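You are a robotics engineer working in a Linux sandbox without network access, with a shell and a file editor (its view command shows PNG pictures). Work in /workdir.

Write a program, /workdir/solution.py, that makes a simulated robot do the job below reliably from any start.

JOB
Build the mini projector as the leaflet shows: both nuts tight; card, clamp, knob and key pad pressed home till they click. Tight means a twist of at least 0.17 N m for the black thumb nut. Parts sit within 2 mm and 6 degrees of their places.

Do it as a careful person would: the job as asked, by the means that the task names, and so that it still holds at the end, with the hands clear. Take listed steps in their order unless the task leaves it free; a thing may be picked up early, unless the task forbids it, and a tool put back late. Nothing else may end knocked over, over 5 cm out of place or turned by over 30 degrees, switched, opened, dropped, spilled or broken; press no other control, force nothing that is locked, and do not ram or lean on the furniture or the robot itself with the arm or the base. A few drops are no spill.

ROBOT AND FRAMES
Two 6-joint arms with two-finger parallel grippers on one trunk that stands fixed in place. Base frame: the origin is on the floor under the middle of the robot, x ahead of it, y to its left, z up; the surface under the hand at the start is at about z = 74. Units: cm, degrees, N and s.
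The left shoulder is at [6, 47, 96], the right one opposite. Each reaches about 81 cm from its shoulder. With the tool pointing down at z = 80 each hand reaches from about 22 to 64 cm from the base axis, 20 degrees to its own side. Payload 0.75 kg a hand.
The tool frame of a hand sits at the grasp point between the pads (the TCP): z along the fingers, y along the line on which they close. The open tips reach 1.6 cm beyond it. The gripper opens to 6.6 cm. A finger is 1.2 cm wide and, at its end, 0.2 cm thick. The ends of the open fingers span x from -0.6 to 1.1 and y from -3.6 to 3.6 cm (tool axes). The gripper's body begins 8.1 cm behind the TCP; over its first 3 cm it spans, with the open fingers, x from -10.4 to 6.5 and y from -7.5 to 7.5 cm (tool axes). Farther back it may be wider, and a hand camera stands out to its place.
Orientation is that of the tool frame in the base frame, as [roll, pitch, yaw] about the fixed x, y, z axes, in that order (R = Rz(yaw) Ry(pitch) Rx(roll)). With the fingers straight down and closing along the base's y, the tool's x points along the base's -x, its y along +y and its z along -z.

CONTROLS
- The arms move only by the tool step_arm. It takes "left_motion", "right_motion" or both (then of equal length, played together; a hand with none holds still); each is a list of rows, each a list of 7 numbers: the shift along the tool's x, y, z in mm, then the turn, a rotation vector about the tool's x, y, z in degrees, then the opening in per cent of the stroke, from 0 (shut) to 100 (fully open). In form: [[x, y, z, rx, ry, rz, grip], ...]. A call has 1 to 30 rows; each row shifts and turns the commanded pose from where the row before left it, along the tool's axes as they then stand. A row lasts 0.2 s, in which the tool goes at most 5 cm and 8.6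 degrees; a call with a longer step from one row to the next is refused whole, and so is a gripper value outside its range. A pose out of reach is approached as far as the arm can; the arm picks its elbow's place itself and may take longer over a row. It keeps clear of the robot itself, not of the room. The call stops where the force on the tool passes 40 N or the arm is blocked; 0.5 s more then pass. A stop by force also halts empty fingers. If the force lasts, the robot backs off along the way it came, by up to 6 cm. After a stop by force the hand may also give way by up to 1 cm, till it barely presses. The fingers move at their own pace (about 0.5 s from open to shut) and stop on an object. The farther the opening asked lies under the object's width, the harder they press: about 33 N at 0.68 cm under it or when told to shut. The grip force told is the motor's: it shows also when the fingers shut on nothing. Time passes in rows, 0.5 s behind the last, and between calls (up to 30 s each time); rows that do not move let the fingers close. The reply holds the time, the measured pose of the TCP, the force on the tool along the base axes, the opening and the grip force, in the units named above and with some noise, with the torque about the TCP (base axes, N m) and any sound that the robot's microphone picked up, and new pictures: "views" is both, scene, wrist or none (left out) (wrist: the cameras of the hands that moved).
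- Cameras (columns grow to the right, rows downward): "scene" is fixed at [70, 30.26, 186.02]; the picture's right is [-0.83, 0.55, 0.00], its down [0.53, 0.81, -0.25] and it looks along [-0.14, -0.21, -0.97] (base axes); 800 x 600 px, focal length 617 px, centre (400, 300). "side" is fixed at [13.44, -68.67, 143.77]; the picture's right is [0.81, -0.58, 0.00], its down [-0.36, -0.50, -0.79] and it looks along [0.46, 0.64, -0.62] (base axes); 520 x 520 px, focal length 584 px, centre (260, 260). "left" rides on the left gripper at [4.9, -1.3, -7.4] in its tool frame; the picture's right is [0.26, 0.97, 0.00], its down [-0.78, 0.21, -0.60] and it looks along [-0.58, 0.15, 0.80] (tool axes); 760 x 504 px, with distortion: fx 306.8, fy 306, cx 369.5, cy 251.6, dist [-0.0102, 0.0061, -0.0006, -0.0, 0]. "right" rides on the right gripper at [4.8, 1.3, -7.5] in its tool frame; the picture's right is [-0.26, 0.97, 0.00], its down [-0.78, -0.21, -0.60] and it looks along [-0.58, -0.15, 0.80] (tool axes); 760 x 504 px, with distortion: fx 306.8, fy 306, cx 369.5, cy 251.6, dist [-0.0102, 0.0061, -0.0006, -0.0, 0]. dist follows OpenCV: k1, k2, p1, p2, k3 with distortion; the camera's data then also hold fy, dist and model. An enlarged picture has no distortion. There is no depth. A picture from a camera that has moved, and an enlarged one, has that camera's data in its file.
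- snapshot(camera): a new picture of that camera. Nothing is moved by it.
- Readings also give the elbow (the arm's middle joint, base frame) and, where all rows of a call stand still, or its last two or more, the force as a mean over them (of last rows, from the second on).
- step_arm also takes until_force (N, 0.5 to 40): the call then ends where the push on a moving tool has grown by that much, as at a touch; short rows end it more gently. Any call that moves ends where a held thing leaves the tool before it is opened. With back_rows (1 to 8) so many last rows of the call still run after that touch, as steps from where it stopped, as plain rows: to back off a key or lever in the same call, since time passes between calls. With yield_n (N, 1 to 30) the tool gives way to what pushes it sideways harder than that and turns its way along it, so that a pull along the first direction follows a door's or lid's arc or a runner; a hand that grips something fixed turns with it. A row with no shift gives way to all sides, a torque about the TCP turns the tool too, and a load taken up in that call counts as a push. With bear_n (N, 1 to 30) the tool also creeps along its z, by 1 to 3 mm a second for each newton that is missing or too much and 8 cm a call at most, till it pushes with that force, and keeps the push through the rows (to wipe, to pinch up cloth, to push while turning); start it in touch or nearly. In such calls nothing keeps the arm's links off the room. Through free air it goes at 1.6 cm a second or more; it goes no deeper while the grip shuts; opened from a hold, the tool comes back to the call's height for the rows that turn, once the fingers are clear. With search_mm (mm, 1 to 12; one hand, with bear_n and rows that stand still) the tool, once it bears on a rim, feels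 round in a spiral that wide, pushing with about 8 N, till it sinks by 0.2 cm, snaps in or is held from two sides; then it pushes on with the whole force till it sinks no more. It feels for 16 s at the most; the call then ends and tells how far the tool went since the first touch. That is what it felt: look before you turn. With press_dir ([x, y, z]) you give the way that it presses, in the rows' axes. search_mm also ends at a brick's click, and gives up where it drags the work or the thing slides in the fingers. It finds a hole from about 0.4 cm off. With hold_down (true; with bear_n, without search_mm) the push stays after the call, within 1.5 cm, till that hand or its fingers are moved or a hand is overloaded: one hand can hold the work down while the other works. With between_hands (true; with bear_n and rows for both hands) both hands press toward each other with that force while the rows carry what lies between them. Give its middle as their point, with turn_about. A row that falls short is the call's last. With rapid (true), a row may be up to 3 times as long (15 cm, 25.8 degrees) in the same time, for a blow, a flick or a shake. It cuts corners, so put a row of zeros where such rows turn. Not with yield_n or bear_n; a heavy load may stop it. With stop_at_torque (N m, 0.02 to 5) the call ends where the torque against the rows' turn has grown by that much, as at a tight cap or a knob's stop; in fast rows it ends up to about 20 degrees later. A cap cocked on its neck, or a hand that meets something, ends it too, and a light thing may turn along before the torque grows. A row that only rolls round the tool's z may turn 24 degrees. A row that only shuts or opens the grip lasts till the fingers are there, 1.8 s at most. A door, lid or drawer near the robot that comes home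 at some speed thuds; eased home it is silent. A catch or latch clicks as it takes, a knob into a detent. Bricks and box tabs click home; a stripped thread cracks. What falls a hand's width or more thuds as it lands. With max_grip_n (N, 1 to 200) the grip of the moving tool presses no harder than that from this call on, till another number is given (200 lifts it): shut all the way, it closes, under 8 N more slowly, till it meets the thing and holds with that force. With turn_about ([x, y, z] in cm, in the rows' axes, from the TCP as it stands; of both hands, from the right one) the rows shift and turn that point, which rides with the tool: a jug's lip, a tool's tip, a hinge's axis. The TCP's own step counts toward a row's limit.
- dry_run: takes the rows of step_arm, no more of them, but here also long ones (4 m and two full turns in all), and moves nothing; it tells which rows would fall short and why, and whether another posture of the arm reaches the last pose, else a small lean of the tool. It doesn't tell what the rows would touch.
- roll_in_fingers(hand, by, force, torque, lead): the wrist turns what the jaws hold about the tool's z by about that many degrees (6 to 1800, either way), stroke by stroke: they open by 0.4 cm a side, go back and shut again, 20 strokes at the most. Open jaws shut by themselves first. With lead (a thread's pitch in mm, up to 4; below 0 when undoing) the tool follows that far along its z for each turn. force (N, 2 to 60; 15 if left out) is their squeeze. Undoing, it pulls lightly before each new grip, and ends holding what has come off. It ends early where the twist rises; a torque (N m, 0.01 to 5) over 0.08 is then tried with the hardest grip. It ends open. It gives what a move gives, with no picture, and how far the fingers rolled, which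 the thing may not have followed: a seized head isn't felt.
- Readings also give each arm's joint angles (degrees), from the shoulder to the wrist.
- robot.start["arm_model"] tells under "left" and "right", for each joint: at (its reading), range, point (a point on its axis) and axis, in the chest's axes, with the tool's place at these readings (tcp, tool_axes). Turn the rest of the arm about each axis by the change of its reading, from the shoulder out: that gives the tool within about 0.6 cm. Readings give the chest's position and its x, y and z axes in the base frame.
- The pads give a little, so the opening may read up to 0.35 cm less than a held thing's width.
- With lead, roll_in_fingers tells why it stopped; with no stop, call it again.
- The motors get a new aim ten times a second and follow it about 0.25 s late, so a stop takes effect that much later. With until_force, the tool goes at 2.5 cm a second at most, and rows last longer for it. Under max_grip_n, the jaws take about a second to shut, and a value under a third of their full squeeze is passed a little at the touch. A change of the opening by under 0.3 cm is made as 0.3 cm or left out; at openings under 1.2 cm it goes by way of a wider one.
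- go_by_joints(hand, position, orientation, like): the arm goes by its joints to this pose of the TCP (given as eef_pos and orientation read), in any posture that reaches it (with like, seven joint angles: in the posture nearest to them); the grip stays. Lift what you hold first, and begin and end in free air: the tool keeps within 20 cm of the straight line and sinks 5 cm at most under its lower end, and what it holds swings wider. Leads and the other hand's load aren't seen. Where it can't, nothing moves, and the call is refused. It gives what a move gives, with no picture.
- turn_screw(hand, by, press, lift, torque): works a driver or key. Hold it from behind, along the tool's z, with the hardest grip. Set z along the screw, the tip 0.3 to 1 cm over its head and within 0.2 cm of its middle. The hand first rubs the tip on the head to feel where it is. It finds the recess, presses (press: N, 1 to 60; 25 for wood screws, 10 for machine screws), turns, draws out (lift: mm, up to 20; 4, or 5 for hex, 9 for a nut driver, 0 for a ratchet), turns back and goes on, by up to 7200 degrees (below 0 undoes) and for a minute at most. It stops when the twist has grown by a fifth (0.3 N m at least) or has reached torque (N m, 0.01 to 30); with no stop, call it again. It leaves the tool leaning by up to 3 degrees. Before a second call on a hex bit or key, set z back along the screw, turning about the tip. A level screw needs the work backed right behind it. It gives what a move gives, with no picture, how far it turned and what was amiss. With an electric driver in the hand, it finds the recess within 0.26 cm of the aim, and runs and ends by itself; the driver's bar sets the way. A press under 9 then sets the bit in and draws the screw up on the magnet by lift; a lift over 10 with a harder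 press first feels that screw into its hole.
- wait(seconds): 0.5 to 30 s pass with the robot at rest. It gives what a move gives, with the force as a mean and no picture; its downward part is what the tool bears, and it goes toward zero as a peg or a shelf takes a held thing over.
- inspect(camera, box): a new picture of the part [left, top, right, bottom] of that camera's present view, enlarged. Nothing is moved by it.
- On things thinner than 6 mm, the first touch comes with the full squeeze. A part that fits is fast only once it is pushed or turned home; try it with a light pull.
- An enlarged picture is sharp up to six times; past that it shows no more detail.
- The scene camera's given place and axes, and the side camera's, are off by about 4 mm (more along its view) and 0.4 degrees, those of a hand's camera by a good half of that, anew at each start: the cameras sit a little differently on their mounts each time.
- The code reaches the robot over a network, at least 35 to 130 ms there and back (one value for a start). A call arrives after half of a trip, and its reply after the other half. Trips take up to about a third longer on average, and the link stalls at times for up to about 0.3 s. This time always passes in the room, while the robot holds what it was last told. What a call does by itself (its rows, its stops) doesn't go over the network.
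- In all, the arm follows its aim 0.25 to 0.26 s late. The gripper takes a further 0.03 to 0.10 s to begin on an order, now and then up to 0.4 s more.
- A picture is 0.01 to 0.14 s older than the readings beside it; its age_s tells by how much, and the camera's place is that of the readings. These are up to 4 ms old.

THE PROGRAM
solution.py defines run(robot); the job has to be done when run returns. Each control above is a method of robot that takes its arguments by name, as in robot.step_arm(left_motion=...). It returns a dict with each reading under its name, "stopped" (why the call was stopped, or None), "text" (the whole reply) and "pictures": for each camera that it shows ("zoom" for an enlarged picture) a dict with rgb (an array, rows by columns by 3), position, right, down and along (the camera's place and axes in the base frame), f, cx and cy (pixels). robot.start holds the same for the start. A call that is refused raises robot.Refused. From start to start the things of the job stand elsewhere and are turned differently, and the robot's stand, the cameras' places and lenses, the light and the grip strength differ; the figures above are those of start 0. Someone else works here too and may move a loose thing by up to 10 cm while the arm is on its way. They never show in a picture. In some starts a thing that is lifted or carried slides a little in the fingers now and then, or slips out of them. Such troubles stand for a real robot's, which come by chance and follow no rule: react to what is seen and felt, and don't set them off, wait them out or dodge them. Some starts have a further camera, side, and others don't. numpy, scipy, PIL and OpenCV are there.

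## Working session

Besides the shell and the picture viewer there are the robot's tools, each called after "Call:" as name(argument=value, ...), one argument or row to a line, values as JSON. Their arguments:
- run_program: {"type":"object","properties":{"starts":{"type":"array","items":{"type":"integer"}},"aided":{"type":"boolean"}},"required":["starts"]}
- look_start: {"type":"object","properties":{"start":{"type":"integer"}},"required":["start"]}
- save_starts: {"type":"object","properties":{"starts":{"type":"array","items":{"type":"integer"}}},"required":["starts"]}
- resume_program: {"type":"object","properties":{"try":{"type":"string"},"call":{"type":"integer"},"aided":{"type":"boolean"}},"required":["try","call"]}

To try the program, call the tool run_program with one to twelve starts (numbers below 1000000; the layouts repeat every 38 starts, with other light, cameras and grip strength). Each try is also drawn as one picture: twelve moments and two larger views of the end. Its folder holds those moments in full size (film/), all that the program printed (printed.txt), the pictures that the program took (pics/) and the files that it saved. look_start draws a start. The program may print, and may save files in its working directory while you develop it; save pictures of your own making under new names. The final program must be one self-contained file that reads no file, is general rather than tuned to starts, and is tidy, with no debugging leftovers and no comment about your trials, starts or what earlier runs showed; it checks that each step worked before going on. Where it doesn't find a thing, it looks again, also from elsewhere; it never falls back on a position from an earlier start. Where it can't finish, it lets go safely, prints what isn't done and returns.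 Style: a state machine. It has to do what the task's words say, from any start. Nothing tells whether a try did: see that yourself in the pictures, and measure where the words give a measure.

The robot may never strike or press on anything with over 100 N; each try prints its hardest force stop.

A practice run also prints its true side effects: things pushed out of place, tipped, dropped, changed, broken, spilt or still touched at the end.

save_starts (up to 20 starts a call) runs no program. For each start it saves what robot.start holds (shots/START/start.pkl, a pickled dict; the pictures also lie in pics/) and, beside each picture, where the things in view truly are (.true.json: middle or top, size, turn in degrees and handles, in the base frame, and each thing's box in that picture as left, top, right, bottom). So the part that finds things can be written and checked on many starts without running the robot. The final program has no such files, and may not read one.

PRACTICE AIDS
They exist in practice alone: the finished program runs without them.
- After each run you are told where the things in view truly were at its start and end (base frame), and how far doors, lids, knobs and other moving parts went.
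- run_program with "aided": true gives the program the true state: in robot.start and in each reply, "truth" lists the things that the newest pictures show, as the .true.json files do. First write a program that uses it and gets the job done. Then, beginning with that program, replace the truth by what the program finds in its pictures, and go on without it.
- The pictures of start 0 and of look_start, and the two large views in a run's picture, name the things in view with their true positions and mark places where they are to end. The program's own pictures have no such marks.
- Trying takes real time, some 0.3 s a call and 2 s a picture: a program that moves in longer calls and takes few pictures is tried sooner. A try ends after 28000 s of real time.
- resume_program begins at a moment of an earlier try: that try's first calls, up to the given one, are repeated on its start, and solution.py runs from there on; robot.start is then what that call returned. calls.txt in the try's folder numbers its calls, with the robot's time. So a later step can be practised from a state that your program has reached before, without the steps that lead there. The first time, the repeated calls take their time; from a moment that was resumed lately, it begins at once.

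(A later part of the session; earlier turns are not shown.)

```bash
cd /workdir && cat src/60_sight.py
```

```text
# ---------------------------------------------------------------- what is where

ON_TABLE = spread(3.0, 0.02, 0.1, 20)
TUMBLED = spread(3.0, 0.3, 5, 20)
IN_HOLDER = spread(0.05, 0.02, 0.8, 0.8)
SNUG, NARROW, WIDE = ((0.05, 0.5),), ((0.05, 0.5), (0.5, 6)), ((0.15, 1.5), (0.9, 12))
PLAY = spread(0.04, 0.03, 0.8, 0.8)


def model_error(ray, radius):
    """The covariance that blur and small faults of a model leave in a pose, for a thing of this size at this ray."""
    blur = 0.008 + 0.0006 * np.linalg.norm(ray)
    cov = np.diag(np.square([blur] * 3 + [0.08 * DEG + blur / radius] * 3))
    cov[:3, :3] += np.outer(ray, ray) * (blur / radius) ** 2
    cov[3:, 3:] += (np.eye(3) - np.outer(unit(ray), unit(ray))) * (1.5 * blur / radius) ** 2
    return cov


class Thing(Frame):
    def __init__(self, belief, name):
        super().__init__(belief, None, np.eye(4), np.zeros((6, 6)))
        self.become(name)
        self.found = self.seated = self.sought = self.doubtful = self.lost = False
        self.grip, self.moves, self.shunned, self.sheen, self.least = None, 0, [], 0.0, 1.0
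        self.hunts, self.phantoms = 0, []

    def become(self, name):
        self.name, self.kind, self.shape = name, KINDS[name], KINDS[name].shape

    @property
    def host(self):
        return self.parent if isinstance(self.parent, Thing) else None

    @property
    def held(self):
        return self.parent is not None and not self.host

    @property
    def known(self):
        return self.found and (not self.host or self.host.known)

    @property
    def centre(self):
        return apply(self.pose, self.shape.centre)


class World:
    """The things on the table, and the looks that find them and keep the arms' calibration."""

    def __init__(self, robot):
        self.robot, self.belief = robot, Belief()
        self.arms = {hand: Arm(robot, self.belief, hand) for hand in HANDS}
        self.cameras = {hand: arm.camera for hand, arm in self.arms.items()}
        self.cameras["scene"] = Frame(self.belief, None, camera_pose(robot.start["pictures"]["scene"]), spread(0.4, 0.8, 0.4, 0.4))
        self.cloths = {eye: View(robot.start["pictures"][eye], camera).cloth for eye, camera in self.cameras.items()}
        self.things = [Thing(self.belief, name) for name in list(KINDS) + list(PAIRS) if name != "projector"]
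        self.table, self.reserved = np.zeros((0, 2), np.float32), []
        for holder in self.things:
            for name, site in holder.kind.sites:
                thing = next(t for t in self.missing() if t.name == name)
                thing.attach(holder, site, IN_HOLDER)
                thing.found = True

    def named(self, name):
        return next(thing for thing in self.things if thing.name == name)

    def missing(self):
        return [thing for thing in self.things if not thing.found]

    def riders(self, frame):
        return [thing for thing in self.things if thing.found and thing.rides_on(frame)]

    def load(self, thing):
        """What rides on a thing, as (shape, pose in the thing's frame)."""
        return [(rider.shape, inv(thing.pose) @ rider.pose) for rider in self.riders(thing)]

    def forget(self, thing):
        thing.attach(None, thing.pose, TUMBLED)
        thing.found, thing.seated, thing.sought, thing.least = False, False, True, 1.0
        thing.lost = thing.doubtful = bool(thing.kind.pinches) and thing.name != "chassis"

    def close_up(self, chassis):
        """Once the cover is on, the chassis and all that it holds count as one thing."""
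        self.things = [thing for thing in self.things if not thing.rides_on(chassis)]
        chassis.become("projector")

    def obstacles(self, *without):
        left_out = [thing for frame in without for thing in [frame] + self.riders(frame)]
        return [(PLATFORM, np.eye(4))] + [(t.shape, t.pose) for t in self.things if t.known and t not in left_out]

    def occluders(self, view, *without):
        items = self.obstacles(*without)
        for arm in self.arms.values():
            items += arm.hand_items() + ([] if arm.camera is view.camera else arm.link_items())
        return items

    def room(self, points, *without):
        """How far places on the table (... x 2) are from every thing and from the table's edge."""
        points = np.concatenate([points, np.zeros(points.shape[:-1] + (1,))], -1)
        sides = ConvexHull(self.table).equations
        room = -(points[..., :2] @ sides[:, :2].T + sides[:, 2]).max(-1) - 1
        for shape, pose in self.obstacles(*without) + self.reserved:
            points[..., 2] = apply(pose, shape.centre)[2]
            outside = np.abs(apply(inv(pose), points) - shape.centre) - (shape.high - shape.centre)
            room = np.minimum(room, np.linalg.norm(np.maximum(outside, 0), axis=-1))
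        return room

    def view(self, eye, centre=None, radius=0.0):
        """A new picture from a camera, enlarged round a place if one is given."""
        picture, camera = self.robot.start["pictures"][eye], self.cameras[eye]
        size = np.array(picture["rgb"].shape[1::-1])
        low, span = np.zeros(2), size
        if centre is not None:
            whole = View(picture, camera)
            span = size * np.clip(2 * max(radius, 5.6) * whole.scale_at(centre) / size[1], 1 / 6, 1)
            low = np.clip(whole.project(centre) - span / 2, 0, size - span)
        corners = [int(round(v)) for v in (*low, *(low + span))]
        reply = self.robot.inspect(camera=eye, box=corners)
        for arm in self.arms.values():
            arm.heard += reply["text"]
        return View(reply["pictures"]["zoom"], camera, self.cloths[eye])

    # -- measuring known things

    def lever(self, camera, frame, shape):
        """How the error terms move a shape, about its centre, as the camera sees it."""
        return adjoint(shift(*-apply(frame.pose, shape.centre))) @ (frame.sway() - camera.sway())

    def doubt(self, camera, frame, shape):
        H = self.lever(camera, frame, shape)
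        return H @ self.belief.cov @ H.T

    def absorb(self, camera, frame, shape, found):
        """Feeds what a fit adds to its prior into the filter. A thing that has clearly moved is loosened first."""
        posterior = np.linalg.inv(found.cov)
        noise = np.linalg.inv(posterior - 0.999 * np.linalg.inv(found.prior))
        seen = offset(shape, frame.pose, found.start) + noise @ posterior @ offset(shape, found.start, found.pose)
        noise = noise + model_error(apply(frame.pose, shape.centre) - camera.pose[:3, 3], shape.radius)
        if isinstance(frame, Thing) and seen @ np.linalg.solve(self.doubt(camera, frame, shape) + noise, seen) > 30:
            frame.loosen(spread(0.5, 0.5, 5, 5) if frame.parent else spread(0.5, 0.01, 0.05, 5))
        self.belief.update(self.lever(camera, frame, shape), seen, noise)

    def pinched(self, thing, pose):
        """Whether both fingers would touch a held thing at this pose."""
        arm = self.arms[thing.parent.parent.hand]
        pads = [[(TIP_MIDDLE + x, side * arm.opening / 2, TIP - z) for x in (-0.25, 0, 0.25) for z in (0, 0.5, 1)] for side in (1, -1)]
        return all(thing.shape.distance(apply(inv(pose) @ arm.pose, pad), 1.0) < 0.3 for pad in pads)

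    def measure(self, view, thing, slacks, least=0.27, lead=1.18):
        """Fits a known thing in a view, allowing in turn for each slack (cm, degrees). A slacker fit is believed
        only if it is better by this lead. True if the thing was seen."""
        others, riders, tried, least = self.occluders(view, thing), self.load(thing), [], min(least, thing.least)
        for move, spin in slacks:
            free = spread(move, move, spin, spin) if thing.parent else spread(move, 0.05, 0.3, spin)
            if thing.held:
                pivot = adjoint(shift(*-thing.centre) @ thing.parent.pose @ shift(*PINCH))
                free = pivot @ np.diag(np.square([move, move / 3, move, spin * DEG / 3, spin * DEG, spin * DEG / 3])) @ pivot.T
            prior = 1.5 * self.doubt(view.camera, thing, thing.shape) + free
            found = fit(view, thing.shape, thing.pose, prior, others, riders)
            tried.append(Fit(thing.pose) if thing.held and not self.pinched(thing, found.pose) else found)
            if tried[-1].merit > least + 0.15:
                break
        found = max(tried, key=lambda f: f.merit / lead ** min(tried.index(f), 1.3))
        note("measure", thing, view, found)
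        if found.merit > least:
            self.absorb(view.camera, thing, thing.shape, found)
        return found.merit > least

    def turned_round(self, view, thing):
        """Whether a thing on the table fits the view better after a quarter or half turn."""
        others, prior, poses = self.occluders(view, thing), spread(0.25, 0.05, 0.5, 3), [thing.pose]
        for angle in (180,) if thing.kind.large else (90, 180, 270):
            pose = shift(*thing.centre) @ turn(2, angle) @ shift(*-thing.centre) @ thing.pose
            if not any(thing.kind.alike(pose @ guise, other, 0.1) for other in poses for guise in thing.kind.guises):
                poses.append(pose)
        fits = [fit(view, thing.shape, pose, prior, others) for pose in poses] if len(poses) > 1 else [Fit(thing.pose)]
        best = max(fits, key=lambda found: found.merit)
        note("turns", thing.name, np.array([found.merit for found in fits]))
        if best.merit > fits[0].merit + 0.03:
            self.enter(thing, view.camera, best)
        return best.merit > fits[0].merit + 0.03

    def audit(self):
        """Checks with the scene camera that no cloth shows where a thing should be. Returns the things that have moved."""
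        view, moved = self.view("scene"), []
        cloth = np.linalg.norm(view.departure[..., 1:], axis=2) < 0.12
        hidden = silhouette(view, [item for arm in self.arms.values() for item in arm.hand_items() + arm.link_items()], 3)
        for thing in self.things:
            if thing.found and not thing.parent and thing.name != "leaflet":
                body = cv2.erode(silhouette(view, [(thing.shape, thing.pose)]).astype(np.uint8), np.ones((5, 5), np.uint8)) > 0
                shown = cloth[body & ~hidden]
                if len(shown) > 0.5 * body.sum() and shown.sum() > 8 + (thing.sheen + 0.06) * len(shown):
                    note("audit", thing, shown.sum(), len(shown))
                    before = thing.pose
                    if not self.measure(self.view("scene", thing.centre, thing.shape.radius + 2), thing, WIDE):
                        self.forget(thing)
                    distance = gap(before, thing.pose)[0] if thing.found else np.inf
                    if distance < 2:
                        thing.sheen = min(shown.mean(), 0.6)
                    if distance >= 0.8:
                        moved.append(thing)
        return moved

    def measure_fingers(self, view, arm):
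        """The fingers in the hand's own picture show how its camera is mounted."""
        shape = jaws(round(arm.opening, 2))
        prior = 1.5 * self.doubt(view.camera, arm.tool, shape) + spread(0.02, 0.02, 0.1, 0.1)
        found = fit(view, shape, arm.pose, prior)
        note("fingers", arm, view, found)
        if found.merit > 0.4:
            self.absorb(view.camera, arm.tool, shape, found)

    # -- finding missing things

    def cloth_edge(self, view):
        """The corners of the cloth, as far as the first survey and this view show it."""
        return cv2.convexHull(np.vstack([self.table, view.table]).astype(np.float32))[:, 0]

    def free_pixels(self, view):
        """Where the view shows the table, or its strip in the ledge's shade, with nothing known before it."""
        corners = self.cloth_edge(view)
        corners = np.vstack([corners, corners[corners[:, 0] < LEDGE_FRONT + 3.5] - (3.5, 0)])
        slab = Shape([Solid([(x, y, z) for x, y in corners for z in (TABLE, TABLE + 0.1)], CLOTH, True)], 20)
        grid = pixel_grid((0, 0), view.size // 4 + 1) * 4
        places = view.on_plane(grid.reshape(-1, 2), TABLE)
        sides = slab.planes[np.abs(slab.planes[:, 2]) < 0.5]
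        on_table = ((places @ sides[:, :3].T + sides[:, 3]).max(1) < -1).reshape(grid.shape[:2])
        on_table = np.kron(on_table, np.ones((4, 4), bool))[:view.size[1], :view.size[0]]
        margin = int(0.35 * view.scale_at(view.on_plane(view.size / 2, TABLE)) + 0.5)
        return on_table & ~silhouette(view, self.occluders(view), margin)

    def blobs(self, view, least):
        """Unexplained patches of at least this area (square cm), as (pixel, radius in cm)."""
        marked = (np.linalg.norm(view.departure[..., 1:], axis=2) > 0.19) & self.free_pixels(view)
        marked = cv2.morphologyEx(marked.astype(np.uint8), cv2.MORPH_OPEN, np.ones((3, 3), np.uint8))
        _, _, stats, middles = cv2.connectedComponentsWithStats(marked)
        found = []
        for (_, _, width, height, area), uv in zip(stats[1:], middles[1:]):
            scale = view.scale_at(view.on_plane(uv, TABLE))
            if area > least * scale ** 2:
                found.append((uv, math.hypot(width, height) / 2 / scale))
        return found

    def guesses(self, view, direction, radius, names):
        """What the blob in this direction may be, as (merit, name, fit, contents)."""
        def ground(z):
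            return view.on_plane(view.project(direction), z)

        large = KINDS[names[0]].large
        small = view.shrunk(min(1.0, (2.0 if large else 5.5) / view.scale_at(ground(TABLE))))
        matcher, drawn = Matcher(small, self.free_pixels(small)), []
        reach = int((0.4 * radius + 0.7) * small.scale_at(ground(TABLE)))
        for name in names:
            kind, contents = KINDS[name], self.load(self.named(name))
            for rest, load in itertools.product(kind.rests[:kind.usual], [contents, []] if name == "cradle" and contents else [contents]):
                span = 360 // sum(np.allclose((rest @ twin)[2, :3], rest[2, :3]) for twin in kind.twins)
                for yaw in range(-20, 21, 5) if name == "leaflet" else range(0, span, 15):
                    pose = turn(2, yaw) @ rest
                    centre = apply(pose, kind.shape.centre)
                    pose = shift(*ground(centre[2]) - centre) @ pose
                    drawn.append((*matcher.slide([(kind.shape, np.eye(4))] + load, pose, reach), name, load))
        drawn.sort(key=lambda entry: -entry[0])
        chosen, others = [], self.occluders(view)
        for gain, pose, name, load in drawn:
            alike = [T for _, T, n, _ in chosen if n == name]
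            fresh = all(gap(T, pose @ twin)[1] > 35 for T in alike for twin in KINDS[name].twins)
            if gain > 0.6 * drawn[0][0] > 0 and len(chosen) < 6 and len(alike) < max(3, 6 // len(names)) and fresh:
                chosen.append((gain / drawn[0][0], pose, name, load))
        results = []
        for share, pose, name, load in chosen:
            shape = KINDS[name].shape
            pose = matcher.slide([(shape, np.eye(4))] + load, pose, reach // 2)[1]
            centre = apply(pose, shape.centre)
            H = adjoint(shift(*-centre)) @ view.camera.sway()
            errors, ray = np.sqrt(np.diag(H @ self.belief.cov @ H.T)), np.r_[centre - view.pose[:3, 3], 0, 0, 0]
            prior = spread(*[0.5 if large else 0.2] * 2, 0.5 + errors[3:5].max() / DEG, 6)
            found = fit(view, shape, pose, prior + np.outer(ray, ray) * (errors[2] / ray[2]) ** 2, others, load, 2)
            colours = likeness(view, shape, found.pose, others + [(s, found.pose @ T) for s, T in load])
            note("guess", name, view, found, share, colours)
            results.append((found.merit * (0.5 + 0.5 * share) * (0.6 + 0.4 * colours), name, found, load))
        return results

    def lay(self, thing, pose):
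        """Notes that a thing lies on the table, in the rest nearest to this pose."""
        level, usual = thing.kind.levelled(pose), thing.kind.rest_near(pose)[0] < thing.kind.usual
        level = raised(level, TABLE - apply(level, thing.shape.vertices)[:, 2].min())
        thing.attach(None, level, ON_TABLE if usual and thing.name != "leaflet" else TUMBLED)
        thing.found, thing.sheen = True, 0.0

    def enter(self, thing, camera, found):
        self.lay(thing, found.pose)
        self.absorb(camera, thing, thing.shape, found)

    def inland(self, view, point):
        """How far a place is inside the cloth's edge."""
        return cv2.pointPolygonTest(self.cloth_edge(view), point[:2].tolist(), True)

    def credible(self, view, thing, pose):
        """A part has to lie over the cloth within reach, not behind the leaflet, and not where the scene camera
        has taken something else for it."""
        centre, leaflet = apply(pose, thing.shape.centre), self.named("leaflet")
        depth, side, _ = apply(inv(leaflet.pose), centre)
        mistaken = any(np.linalg.norm(centre[:2] - place) < 1.5 for place in thing.phantoms)
        return (self.inland(view, centre) > -0.5 and not (leaflet.found and depth > 1 and abs(side) < 25)
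                and min(np.linalg.norm((centre - shoulder)[:2]) for shoulder in SHOULDER.values()) < 82
                and not (mistaken and np.linalg.norm(view.pose[:3, 3] - centre) > 60))

    def discover(self, eye):
        """Looks for the missing things among what a camera shows on the table."""
        view = self.view(eye)
        if eye == "scene" and not len(self.table):
            self.table = view.table
        for least, wanted in ((150, lambda t: t.name == "leaflet"), (40, lambda t: t.kind.large),
                              (1.2, lambda t: not t.kind.large), (1.2, lambda t: not t.kind.large)):
            names = list(dict.fromkeys(t.name for t in self.missing() if wanted(t)))
            guesses, stand = [], view.pose
            for uv, radius in self.blobs(view, least) if names else []:
                place = view.on_plane(uv, TABLE + 1.5)
                if least > 100:
                    guesses += self.guesses(view, place, radius, names)
                elif radius < 9 or least > 10:
                    guesses += self.guesses(self.view(eye, place, radius + 4), place, radius, names)
            guesses.sort(key=lambda guess: -guess[0] * np.clip(0.65 + 0.1 * self.inland(view, guess[2].pose[:3, 3]), 0.6, 1))
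            for merit, name, found, contents in guesses:
                thing = next((t for t in self.missing() if t.name == name), None)
                if (thing and (merit > 0.2 if thing.kind.large else merit > 0.27 and self.credible(view, thing, found.pose))
                        and clearance(thing.shape, found.pose, self.obstacles()[1:]) > -0.3):
                    note("enter", name, view, found, merit)
                    self.enter(thing, view.camera, found.moved(view.pose @ inv(stand)))
                    for absent in [] if contents else self.riders(thing):
                        self.forget(absent)

    # -- finding parts that have fallen

    def glimpse(self, view, thing):
        """A frozen view and what it shows besides this thing, once the other things in it have been measured."""
        for other in self.things:
            if other.found and not other.parent and other is not thing and other.name != "leaflet":
                if view.inside(view.project(apply(other.pose, other.shape.wire))).mean() > (0.25 if other.kind.large else 0.9):
                    self.measure(view, other, NARROW)
        return view.frozen(), self.occluders(view, thing)

    def put(self, thing, found):
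        """Notes that a fallen part lies as this fit has it: flat on the table, or else on what props it up."""
        pose = max((found.pose @ guise for guise in thing.kind.guises), key=lambda T: T[2, 2])
        if gap(thing.kind.levelled(pose), pose)[1] < 8 and apply(pose, thing.shape.vertices)[:, 2].min() < TABLE + 0.35:
            self.lay(thing, pose)
            thing.fade(0.0, spread(0.2, 0.05, 1, 3))
        else:
            props = [(clearance(thing.shape, pose, [(t.shape, t.pose)] + [(s, t.pose @ T) for s, T in self.load(t)]), k)
                     for k, t in enumerate(self.things) if t.found and not t.parent and t is not thing and (t.kind.large or t.kind.sites)]
            room, k = min(props, default=(1.0, 0))
            thing.attach(self.things[k] if room < 0.6 else None, pose, spread(0.15, 0.15, 3, 3))
        thing.found, thing.least = True, max(0.14, 0.7 * found.merit)

    def rummage(self, eye, thing):
        """Looks for a fallen part where it last was, at every odd patch on the cloth, and on the holders and large things."""
        whole, best = self.view(eye), (0.13, None)
        places = [(whole.on_plane(uv, TABLE + 1), radius + 2) for uv, radius in self.blobs(whole, 0.8) if radius < 6 + thing.shape.radius]
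        places += [(t.centre, t.shape.radius + 1) for t in self.things if t.found and t.name != "leaflet" and (t.kind.large or t.kind.sites)]
        places.sort(key=lambda entry: np.linalg.norm(entry[0] - thing.centre) - entry[1])
        for place, reach in [(np.r_[thing.centre[:2], TABLE + 2], 7)] + places[:12]:
            if best[0] < 0.3 and whole.inside(whole.project(place)) and apply(inv(whole.pose), place)[2] > 10:
                view, others = self.glimpse(self.view(eye, place, reach + thing.shape.radius), thing)
                rated = [pair for pair in suspects(view, thing.kind, others, place, reach) if self.credible(view, thing, pair[1].pose)]
                note("rivals", thing, view, rated)
                best = max([best] + rated, key=lambda pair: pair[0])
        if best[1]:
            self.put(thing, best[1])
        elif eye == "scene":
            thing.phantoms = []

    def reconsider(self, looks, thing, rivals):
        """Rates in all looks the ways in which a part may lie, as (rating, fit): the earlier rivals and those that
        the last look suggests. The best is believed."""
        view, others = looks[-1]
        rivals = rivals[:5] + suspects(view, thing.kind, others, thing.centre, 4.5)[:4]
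        rivals = distinct(thing.kind, [cross_check(looks, thing.shape, found) for _, found in rivals])
        rivals = [pair for pair in rivals if pair[0] > 0.13 and self.credible(view, thing, pair[1].pose)]
        note("rivals", thing, view, rivals)
        if rivals:
            self.put(thing, rivals[0][1])
        return rivals


class SeatCheck:
    """Weighs over several views whether a part is in its seat or at some rival pose near it, both in its host's frame."""

    def __init__(self, world, thing, seat):
        self.world, self.thing, self.seat = world, thing, seat
        self.looks, self.merits, self.empty, self.rivals = [], [], [], []

    def fitted(self, look, local, free):
        (view, others, host, doubt), thing = look, self.thing
        lever = adjoint(shift(*apply(host, thing.host.shape.centre) - apply(host @ local, thing.shape.centre)))
        found = fit(view, thing.shape, host @ local, lever @ doubt @ lever.T + free, others, self.world.load(thing))
        found.pose = inv(host) @ found.pose
        return found

    def followed(self, rival):
        """A rival improved in each look in turn, with its mean merit in them all."""
        for look in self.looks:
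            tried = self.fitted(look, rival.pose, 1.5 * rival.cov + spread(0.05, 0.05, 1, 1))
            rival = rival if tried.cov is None else tried
        rival.merit = np.mean([self.fitted(look, rival.pose, PLAY).merit for look in self.looks])
        return rival

    def apart(self, rival, distance):
        """Whether a fit is this far from the seat, without being deeper than the part can go."""
        sunk = apply(rival.pose - self.seat, self.thing.shape.centre)[2] < -0.12
        return rival.cov is not None and not sunk and not self.thing.kind.alike(rival.pose, self.seat, distance)

    def add(self, view):
        thing, host, seat = self.thing, self.thing.host, self.thing.host.pose @ self.seat
        others = self.world.occluders(view, thing)
        look = (view.frozen(), others, host.pose, 1.5 * self.world.doubt(view.camera, host, host.shape))
        foot = adjoint(shift(*-apply(seat, thing.shape.centre)) @ seat)
        snug = self.fitted(look, self.seat, PLAY + foot @ spread(0, 0, 0 if thing.kind.large else 1.5, 0) @ foot.T)
        bare = host.name != "projector" and see_through(view, thing.shape, host.pose @ snug.pose, (host.shape, host.pose), others)
        self.looks.append(look)
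        self.merits.append(snug.merit)
        self.empty.append(bare > 0.45)
        loose = [self.fitted(look, self.seat, spread(0.3, 0.5, tilt, 8)) for tilt in (8, 16)]
        rivals = [self.followed(rival) for rival in self.rivals + loose if self.apart(rival, 0.12)]
        self.rivals = sorted((rival for rival in rivals if self.apart(rival, 0.17)), key=lambda rival: -rival.merit)[:3]
        note("verify", self, view, snug, loose[0], bare)

    @property
    def lead(self):
        """By how much the best rival beats the seat."""
        return self.rivals[0].merit - np.mean(self.merits) if self.rivals else 0.0

    def passes(self, margin):
        return self.lead < margin and np.where(self.empty, 0, self.merits).mean() > 0.23
```

```bash
cd /workdir && cat src/30_parts.py
```

```text
# ---------------------------------------------------------------- the kit, measured in cm

CLOTH = (70, 105, 135)
GREY, DARK, STEEL, WHITE = (105, 105, 108), (42, 42, 44), (165, 165, 165), (210, 210, 205)
PINK, YELLOW = (190, 115, 125), (220, 185, 48)
FLOOR, RIM, LEAD = 0.8, 1.6, (0.12, 0.12)
POSTS = ((8.3, 5.0), (-8.3, -5.0))
LID, LENS_SEAT = 4.5, (5.8, -4.69, 1.63)
LEDGE_FRONT, LEDGE_UNDERSIDE, LEDGE_TOP = 18.2, 78.3, 84.3
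TIP, TIP_MIDDLE, FULL_OPENING = 1.6, 0.36, 6.6
PINCH = np.array([TIP_MIDDLE, 0.0, TIP - 0.15])


def plate_guides(T, slots, half):
    """Two grooved uprights that take plates at these places along x."""
    solids = []
    for side in (T, T @ turn(2, 180)):
        solids.append(wall(half, 0.315, (slots[0] - 0.7, slots[-1] + 0.7), (FLOOR, 2.4), LEAD, GREY).moved(side @ turn(2, 90)))
        for x, s in itertools.product(slots, (1, -1)):
            rib = wall(0.385, 0.315, sorted((s * (half - 0.5), s * half)), (FLOOR, 2.4), LEAD, GREY)
            solids.append(rib.moved(side @ shift(x) @ turn(2, 90 - 90 * s)))
    return solids


def saddle(T, z, colour):
    """A bar with two horns that holds the lens barrel; z gives its foot, its top and the horns' top."""
    horn = Solid([(x, s * y, h) for x, y, h in ((1.535, 0.3, z[0]), (1.93, 0.3, z[0]), (1.93, 0.3, z[2]),
                                                (1.535, 0.3, z[2] - 0.2), (1.7, 0.3, z[2])) for s in (1, -1)], colour)
    return [box(1.535, 0.3, z[:2], colour).moved(T), horn.moved(T), horn.moved(T @ turn(2, 180))]


def posts():
    solids = []
    for x, y in POSTS:
        solids += [disc(0.43, (FLOOR, 5.9), GREY, x, y, 16), lathe([(0.3, 5.9), (0.3, 6.98), (0.2, 7.1)], STEEL, x, y, 14)]
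    return solids


def chassis():
    solids = [box(9.1, 5.8, (0, FLOOR), (71, 71, 73))]
    for T in (np.eye(4), turn(2, 180)):
        solids += [box(9.5, (5.82, 6.2), (0, RIM), GREY).moved(T), box((9.12, 9.5), 5.82, (0, RIM), GREY).moved(T)]
    for x, y, half_x, half_y, top in ((-7.7, 2.4, 1.035, 2.535, 1.8), (-4.74, 2.4, 1.335, 2.535, 1.5),
                                      (3.7, -2.1, 0.335, 0.635, 1.7), (7.9, -2.1, 0.335, 0.635, 1.7),
                                      (1.3, -3.5, 1.135, 1.535, 1.5), (-6.6, -3.3, 0.635, 2.035, 2.0)):
        solids += pocket(shift(x, y), half_x, half_y, 0.275, (FLOOR, top), LEAD, GREY)
    solids += plate_guides(shift(-0.3, 2.4), (-2.1, -0.7, 0.7, 2.1), 2.535)
    solids += plate_guides(shift(5.8, 2.4) @ turn(2, 45), (0,), 2.835)
    for y in (-3.475, -4.715):
        solids += saddle(shift(5.8, y), (FLOOR, 1.9, 3.4), GREY)
    for x, y in ((-4.8, -4.9), (-1.0, -2.6)):
        solids += [disc(0.45, (FLOOR, 1.3), GREY, x, y, 16), lathe([(0.2, 1.3), (0.2, 1.95), (0.11, 2.1)], GREY, x, y, 10)]
    solids += [disc(0.3, (FLOOR, 1.3), GREY, x, y, 14) for x, y in ((-4.8, -2.1), (-1.0, -4.9))]
    return solids + posts()


def lamp():
    metal = (165, 168, 175)
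    solids = [box(1, 2.5, (0, 0.35), metal), box((0.52, 0.9), 2.49, (0.35, 4.4), metal),
              box((0.52, 0.9), 1.19, (4.4, 4.41), YELLOW), box((0.9, 0.95), 1.0, (1.33, 3.33), WHITE),
              box((0.9, 0.98), 0.6, (1.73, 2.93), YELLOW), box((-0.85, 0.52), 2.38, (0.35, 3.6), (55, 57, 62), True)]
    return solids + [box((-1, 0.52), 0.1, (0.35, 4.4), metal).moved(shift(0, 0.597 * i)) for i in range(-4, 5)]


def funnel():
    horn = [(x, s * y, 2.35 + t * z) for x, y, z in ((0.81, 2.22, 1.79), (-1.3, 0.91, 0.92)) for s in (1, -1) for t in (1, -1)]
    return [box(1.3, 2.5, (0, 0.27), DARK), box((0.81, 1.28), 2.48, (0.27, 4.4), DARK), Solid(horn, (190, 195, 200)),
            box((1.28, 1.29), 2.02, (0.63, 4.07), WHITE)]


def board():
    solids = [box(2.4, 1.9, (0, 0.19), (40, 105, 55)), box(1.0, (-1.5, 0.1), (0.19, 1.97), (190, 190, 192))]
    solids += pocket(shift(-0.4, 1.1), 1.125, 0.325, 0.26, (0.19, 0.905), LEAD, (200, 195, 175))
    chips = (((-2.05, -1.35), (-0.7, 0.1)), ((1.3, 2.1), (-1.3, -0.5)), ((1.4, 2.0), (-0.16, 0.08)))
    return solids + [box(x, y, (0.19, 0.27), DARK) for x, y in chips]


def speaker():
    return [box(1.1, 1.5, (0, 2.11), DARK), disc(0.965, (2.11, 2.2), (195, 195, 190), sides=24)]


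def tile(half_x, half_y, height, radius, colour):
    """An upright slab with rounded corners."""
    arc = [(half_y - radius + radius * math.cos(a), height / 2 - radius + radius * math.sin(a)) for a in np.radians((0, 45, 90))]
    return Solid([(s * half_x, t * y, height / 2 + u * z) for y, z in arc
                  for s, t, u in itertools.product((1, -1), repeat=3)], colour)


def card():
    return [box(1.1, 0.3, (0, 2.6), (175, 42, 42)), box(0.73, 0.33, (1.05, 2.15), (140, 135, 140)), box(0.93, 0.305, (0.02, 0.5), (140, 105, 40))]


def plate(rim, pane, half=2.5):
    return [tile(0.35, half, 4.4, 0.2, rim), box(0.355, half - 0.5, (0.55, 3.85), pane, True)]


def fan():
    black, upright = (52, 52, 52), shift(z=2) @ turn(1, 90)
    return [tile(0.6, 2.0, 4.0, 0.3, black), disc(1.87, (-0.605, 0.605), (29, 29, 29), sides=28).moved(upright),
            disc(0.82, (-0.61, 0.61), black, sides=16).moved(upright)]


def lens():
    black, glass = (62, 62, 64), (85, 80, 150)
    rings = ((1.465, (-1.81, 3.1), black, False), (1.79, (0.37, 0.81), (175, 140, 50), False), (1.775, (0.36, 0.82), black, False),
             (1.76, (-3.1, -1.81), black, False), (1.2, (3.1, 3.11), glass, True), (1.25, (-3.11, -3.1), glass, True))
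    return [disc(r, span, colour, sides=36, ghost=ghost).moved(shift(z=1.75) @ turn(0, -90)) for r, span, colour, ghost in rings]


def clamp():
    return [box(2.4, 0.6, (4.2, 4.8), YELLOW)] + [box(x, 0.6, (0, 4.2), YELLOW) for x in ((1.8, 2.4), (-2.4, -1.8))]


def cover():
    black = (50, 50, 52)
    solids = [box(9.5, 6.2, (0, LID), WHITE), box(3.52, 0.64, (6.1, 6.9), black)]
    solids += [box(x, 0.64, (LID, 6.1), black) for x in ((2.64, 3.52), (-3.52, -2.64))]
    solids += pocket(shift(-3.0, 3.9), 1.94, 0.945, 0.245, (LID, LID + 0.5), LEAD, black)
    solids += [disc(0.33, (LID, LID + 0.005), DARK, x, y, 14) for x, y in POSTS]
    return solids + [lathe([(0.3, LID), (0.3, LID + 0.8), (0.2, LID + 0.9)], STEEL, 5.8, -3.4, 14)]


def projector():
    return [box(9.5, 6.2, (0, RIM), GREY)] + [solid.moved(shift(z=RIM)) for solid in cover()] + posts()[1::2] + [
        solid.moved(shift(*LENS_SEAT)) for solid in lens() if solid.points[:, 1].min() + LENS_SEAT[1] < -6.3]


def nut():
    return [disc(1.06, (0.4, 1.2), (58, 58, 60), sides=28), disc(0.75, (0, 0.4), DARK, sides=20),
            disc(0.34, (1.2, 1.205), (25, 33, 42), sides=16)]


def keypad():
    return [box(1.9, 0.91, (0, 1.45), (120, 120, 122))] + [disc(0.415, (1.45, 1.57), DARK, x, 0, 16) for x in (-1.2, 0, 1.2)]


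def knob():
    return [lathe([(1.36, 0.005), (1.36, 1.32), (1.23, 1.45)], (60, 135, 130), sides=28), disc(0.36, (0, 0.005), (25, 60, 58), sides=16)]


def rack():
    solids = [box(12.2, 4.0, (0, 0.6), PINK)]
    for x, half_x, half_y in ((-10, 0.35, 2.5), (-6, 0.35, 2.5), (-2, 0.35, 2.8), (2, 0.35, 2.5), (6, 0.35, 2.5), (10, 0.6, 2)):
        solids += pocket(shift(x), half_x + 0.07, half_y + 0.07, 0.4, (0.6, 1.88), LEAD, PINK)
    return solids


def card_stand():
    return [box(2.4, 1.8, (0, 0.5), PINK)] + pocket(np.eye(4), 1.17, 0.38, 0.4, (0.5, 1.28), LEAD, PINK)


def cradle():
    return [box(2.8, 3.0, (0, 0.39), PINK)] + [s for y in (-1.41, 1.19) for s in saddle(shift(0, y), (0.39, 0.92, 1.94), PINK)]


def leaflet():
    return [box((0, 0.15), 21.6, (0, 28), (205, 200, 190)).moved(turn(1, 31))]


def platform():
    """The robot's ledge, which overhangs the table, and the shoulders on it."""
    return [box((-20, LEDGE_FRONT), 61.5, (LEDGE_UNDERSIDE, LEDGE_TOP), (60, 60, 62), True)] + [
        disc(7.5, (LEDGE_TOP, 102), DARK, 6, y, 8, True) for y in (47, -47)]


def fingers(opening, sweep=0.0):
    """The two fingers in the tool frame, with the room they sweep while opening farther."""
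    def section(side, z, x, outer):
        return [(a, side * (opening / 2 + b), z) for a in x for b in (0.09 * (TIP - z), outer + sweep / 2)]

    solids = []
    for side in (1, -1):
        waist = section(side, -2.0, (-1.373, 1.565), 1.737)
        root = section(side, -5.0, (-2.8, 2.3), 2.65) + section(side, -7.5, (-2.0, 2.05), 2.65)
        bulge = disc(1.0, sorted((side * (opening / 2 + 0.55), side * (opening / 2 + 2.65))), DARK, sides=12, ghost=True)
        solids += [Solid(section(side, TIP, (-0.143, 0.855), 0.109) + waist, DARK), Solid(waist + root, DARK, True),
                   bulge.moved(shift(1.93, 0, -4.85) @ turn(0, -90))]
    return solids


PALM = Shape([box(*spans, DARK, True) for spans in (((-2.2, 3.0), 7.6, (-10, -7.6)), ((3.0, 7.0), 3.5, (-10, -6.6)),
                                                    ((-10.4, -2), 4.0, (-13.5, -8.1)), (4, 4, (-23, -10)))], 0.25)
UPPER_LINK = Shape([box((-4, 9), 5, (-4, 34), DARK, True)], 0.5)
FORE_LINK = Shape([box((-3, 33), 4.5, 4, DARK, True)], 0.5)
PLATFORM = Shape(platform(), 0.4)


@functools.lru_cache(maxsize=None)
def jaws(opening, sweep=0.0):
    return Shape(fingers(opening, sweep))


# ---------------------------------------------------------------- the catalogue

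HALF_TURN = (np.eye(4), turn(2, 180))
ROUND = tuple(turn(2, angle) for angle in range(0, 360, 30))


class Kind:
    """A sort of thing. Twins are the turns that leave it the same, pinches are (closing axis, middle, width, cost),
    usual counts the sides it is met lying on, and sites are the (kind, pose) places of a holder.
    Its rests are the sides on which it can be tipped by so many degrees."""

    def __init__(self, solids, twins=(np.eye(4),), pinches=(), usual=1, sites=(), spacing=0.12, tip=24):
        self.shape, self.twins, self.pinches, self.usual, self.sites = Shape(solids, spacing), twins, pinches, usual, sites
        self.large, self.rests = self.shape.radius > 8, []
        self.marks = np.mean([apply(twin, self.shape.vertices) for twin in twins[:1 if len(twins) < 3 else None]], 0)
        self.guises = self.same_looks() if twins is HALF_TURN else [np.eye(4)]
        volumes = [ConvexHull(solid.points).volume for solid in solids]
        self.balanced = self.shape.vertices - np.average([solid.points.mean(0) for solid in solids], 0, volumes)
        for side in [np.eye(4)] + (self.firm_sides(tip) if pinches and not self.large else []):
            if not any((side @ twin)[2, :3] @ rest[2, :3] > 0.96 for twin in twins for rest in self.rests):
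                self.rests.append(self.laid(side))

    def same_looks(self):
        """The quarter turns about its middle after which the thing looks as before."""
        shape = self.shape
        colours = np.repeat([solid.colour for solid in shape.solids], np.diff(shape.vertex_start), axis=0)
        tree = KDTree(np.c_[shape.vertices, colours])
        turns = [shift(*shape.centre) @ from_twist(np.r_[0, 0, 0, spin]) @ shift(*-shape.centre) for spin in Rotation.create_group("O").as_rotvec()]
        return [T for T in turns if tree.query(np.c_[apply(T, shape.vertices), colours])[0].max() < 0.05]

    def poise(self, side):
        """How high the thing's weight is over the table when it is turned so."""
        return -(self.balanced @ side[2, :3]).min()

    def laid(self, side):
        """The pose in which the thing, turned so, touches the table at the origin."""
        return shift(*-apply(side, self.shape.centre)[:2], TABLE - apply(side, self.shape.vertices)[:, 2].min()) @ side

    @functools.lru_cache(maxsize=None)
    def firm_sides(self, tip):
        """The turns that lay the thing on a side from which it does not topple when tipped by so many degrees, the flattest first."""
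        sides = [tipping(normal, -UP) for normal in hull_faces(self.balanced)[0][:, :3]]
        return sorted((side for side in sides if all(self.poise(turn(axis, angle) @ side) > (1 - tip / 2400) * self.poise(side)
                                                     for axis in (0, 1) for angle in (tip, -tip))), key=self.poise)

    def rest_near(self, pose):
        """The number of the rest that is nearest to a pose, and that rest with the thing turned as in the pose."""
        return min(((k, rest @ twin) for k, rest in enumerate(self.rests) for twin in self.twins),
                   key=lambda pair: np.linalg.norm(pair[1][2, :3] - pose[2, :3]).round(4))

    def levelled(self, pose):
        """A pose tipped about the thing's middle onto the nearest side on which it can stand, however precariously."""
        up, centre = self.rest_near(pose)[1][2, :3], apply(pose, self.shape.centre)
        if up @ pose[2, :3] < 0.92:
            up = max((side[2, :3] for side in self.firm_sides(2)), key=lambda up: up @ pose[2, :3])
        return shift(*centre) @ tipping(pose[:3, :3] @ up, UP) @ shift(*-centre) @ pose

    def alike(self, A, B, within):
        """Whether the thing fills the same room at two poses, to within this much (cm)."""
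        return any(np.linalg.norm(apply(A @ twin, self.marks) - apply(B, self.marks), axis=1).mean() < within for twin in self.twins)


def plate_kind(rim, pane, half=2.5):
    return Kind(plate(rim, pane, half), HALF_TURN, [(1, (0, 0, 3.4), 2 * half, 0), (0, (0, 0, 3.7), 0.7, 0.6),
                                                    (1, (0, 0, 2.2), 2 * half, 1.0), (2, (0, 0, 2.2), 4.4, 1.5)], tip=12)


def block_pinches(x, y, z, height):
    return [(0, (0, 0, height), x, 0), (1, (0, 0, height), y, 0), (2, (0, 0, z / 2), z, 1.0)]


KINDS = {
    "leaflet": Kind(leaflet(), spacing=0.4),
    "cover": Kind(cover(), pinches=[(1, (0, 0, 6.2), 1.28, 0)]),
    "chassis": Kind(chassis(), pinches=[(1, (-0.3, -0.04, 1.55), 0.815, 0), (0, (-0.3, -0.25, 1.75), 5.6, 0.8)]),
    "projector": Kind(projector()),
    "rack": Kind(rack(), sites=[(name, shift(x, 0, 0.6)) for name, x in (
        ("blue plate", -10), ("white plate", -6), ("mirror", -2), ("orange plate", 2), ("white plate", 6))]),
    "stand": Kind(card_stand(), HALF_TURN, sites=[("card", shift(z=0.5))]),
    "cradle": Kind(cradle(), sites=[("lens", shift(z=0.67))]),
    "board": Kind(board(), pinches=[(0, (0, -0.7, 1.0), 2.0, 0), (1, (0, -0.7, 1.3), 1.6, 0.3), (0, (0, -0.7, 0.2), 4.8, 1.5),
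                                    (2, (0, -0.7, 1.0), 2.0, 1.5), (0, (-0.4, 1.2, 0.75), 2.77, 1.5)]),
    "speaker": Kind(speaker(), HALF_TURN, block_pinches(2.2, 3.0, 2.2, 1.3)),
    "card": Kind(card(), HALF_TURN, [(0, (0, 0, 1.8), 2.2, 0), (1, (0, 0, 1.8), 0.6, 0.3), (2, (0, 0, 1.3), 2.6, 1.0)]),
    "funnel": Kind(funnel(), pinches=[(1, (1.0, 0, 3.2), 4.96, 0), (0, (0, 0, 2.5), 2.59, 0.8), (2, (1.0, 0, 2.2), 4.4, 1.5)]),
    "lamp": Kind(lamp(), pinches=[(1, (0, 0, 3.3), 4.98, 0), (0, (-0.05, 0, 3.6), 1.9, 0.4), (2, (0, 0, 2.2), 4.4, 1.5)]),
    "orange plate": plate_kind((225, 130, 50), (115, 115, 105)),
    "white plate": plate_kind((215, 212, 205), (150, 140, 145)),
    "blue plate": plate_kind((55, 85, 175), (65, 45, 55)),
    "mirror": plate_kind((65, 150, 80), (160, 130, 135), 2.8),
    "fan": Kind(fan(), HALF_TURN, [(1, (0, 0, 3.0), 4.0, 0), (0, (0, 0, 3.3), 1.2, 1.0), (2, (0, 0, 2.0), 4.0, 1.0)]),
    "lens": Kind(lens(), [shift(z=1.75) @ turn(1, angle) @ shift(z=-1.75) for angle in range(0, 360, 20)],
                 [(0, (0, 2.35, 1.45), 3.0, 0), (0, (0, -2.45, 1.45), 3.52, 0.2), (0, (0, -0.72, 1.45), 3.0, 0.3)]),
    "clamp": Kind(clamp(), HALF_TURN, [(0, (0, 0, 3.9), 4.8, 0), (1, (0, 0, 4.35), 1.2, 0.4), (2, (0, 0, 4.5), 0.6, 0.8),
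                                       (0, (0, 0, 1.0), 4.8, 2.0)] + [
        (0, (x, 0, z), 0.6, 1.5) for x in (2.1, -2.1) for z in (0.8, 2.8)], usual=2),
    "nut": Kind(nut(), ROUND, [(0, (0, 0, 0.7), 2.2, 0), (0, (0, 0, 0.9), 2.2, 0.8), (2, (0.7, 0, 0.8), 0.8, 1.5)]),
    "keypad": Kind(keypad(), HALF_TURN, block_pinches(3.8, 1.82, 1.45, 0.9)),
    "knob": Kind(knob(), ROUND, [(0, (0, 0, 0.6), 2.72, 0), (2, (0, 0, 0.7), 1.4, 1.5)]),
}
PAIRS = ("white plate", "nut")


Step = collections.namedtuple("Step", "name host seat depth finish")


def step(name, x, y, z, depth, finish=None, yaw=0, host="chassis"):
    """A part's seat in its host's frame, and how far it slides down its guides."""
    return Step(name, host, shift(x, y, z) @ turn(2, yaw), depth, finish)


LEAFLET_STEPS = (
    step("board", -2.9, -3.5, 1.3, 0.8),
    step("speaker", 1.3, -3.5, FLOOR, 0.7),
    step("card", -0.4, 1.1, 0.19, 0.72, "click", host="board"),
    step("funnel", -4.74, 2.4, FLOOR, 0.7),
    step("lamp", -7.7, 2.4, FLOOR, 1.0),
    step("orange plate", -1.0, 2.4, FLOOR, 1.6),
    step("white plate", -2.4, 2.4, FLOOR, 1.6),
    step("white plate", 1.8, 2.4, FLOOR, 1.6),
    step("blue plate", 0.4, 2.4, FLOOR, 1.6),
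    step("fan", -6.6, -3.3, FLOOR, 1.2),
    step("mirror", 5.8, 2.4, FLOOR, 1.6, yaw=45),
    step("lens", *LENS_SEAT, 0.8),
    step("clamp", 5.8, -2.1, FLOOR, 0.9, "click"),
    step("cover", 0, 0, RIM, 1.2),
    step("nut", *POSTS[0], RIM + LID, 1.0, "screw", host="projector"),
    step("nut", *POSTS[1], RIM + LID, 1.0, "screw", host="projector"),
    step("keypad", -3.0, 3.9, RIM + LID, 0.5, "click", host="projector"),
    step("knob", 5.8, -3.4, RIM + LID, 0.9, "click", host="projector"),
)
```

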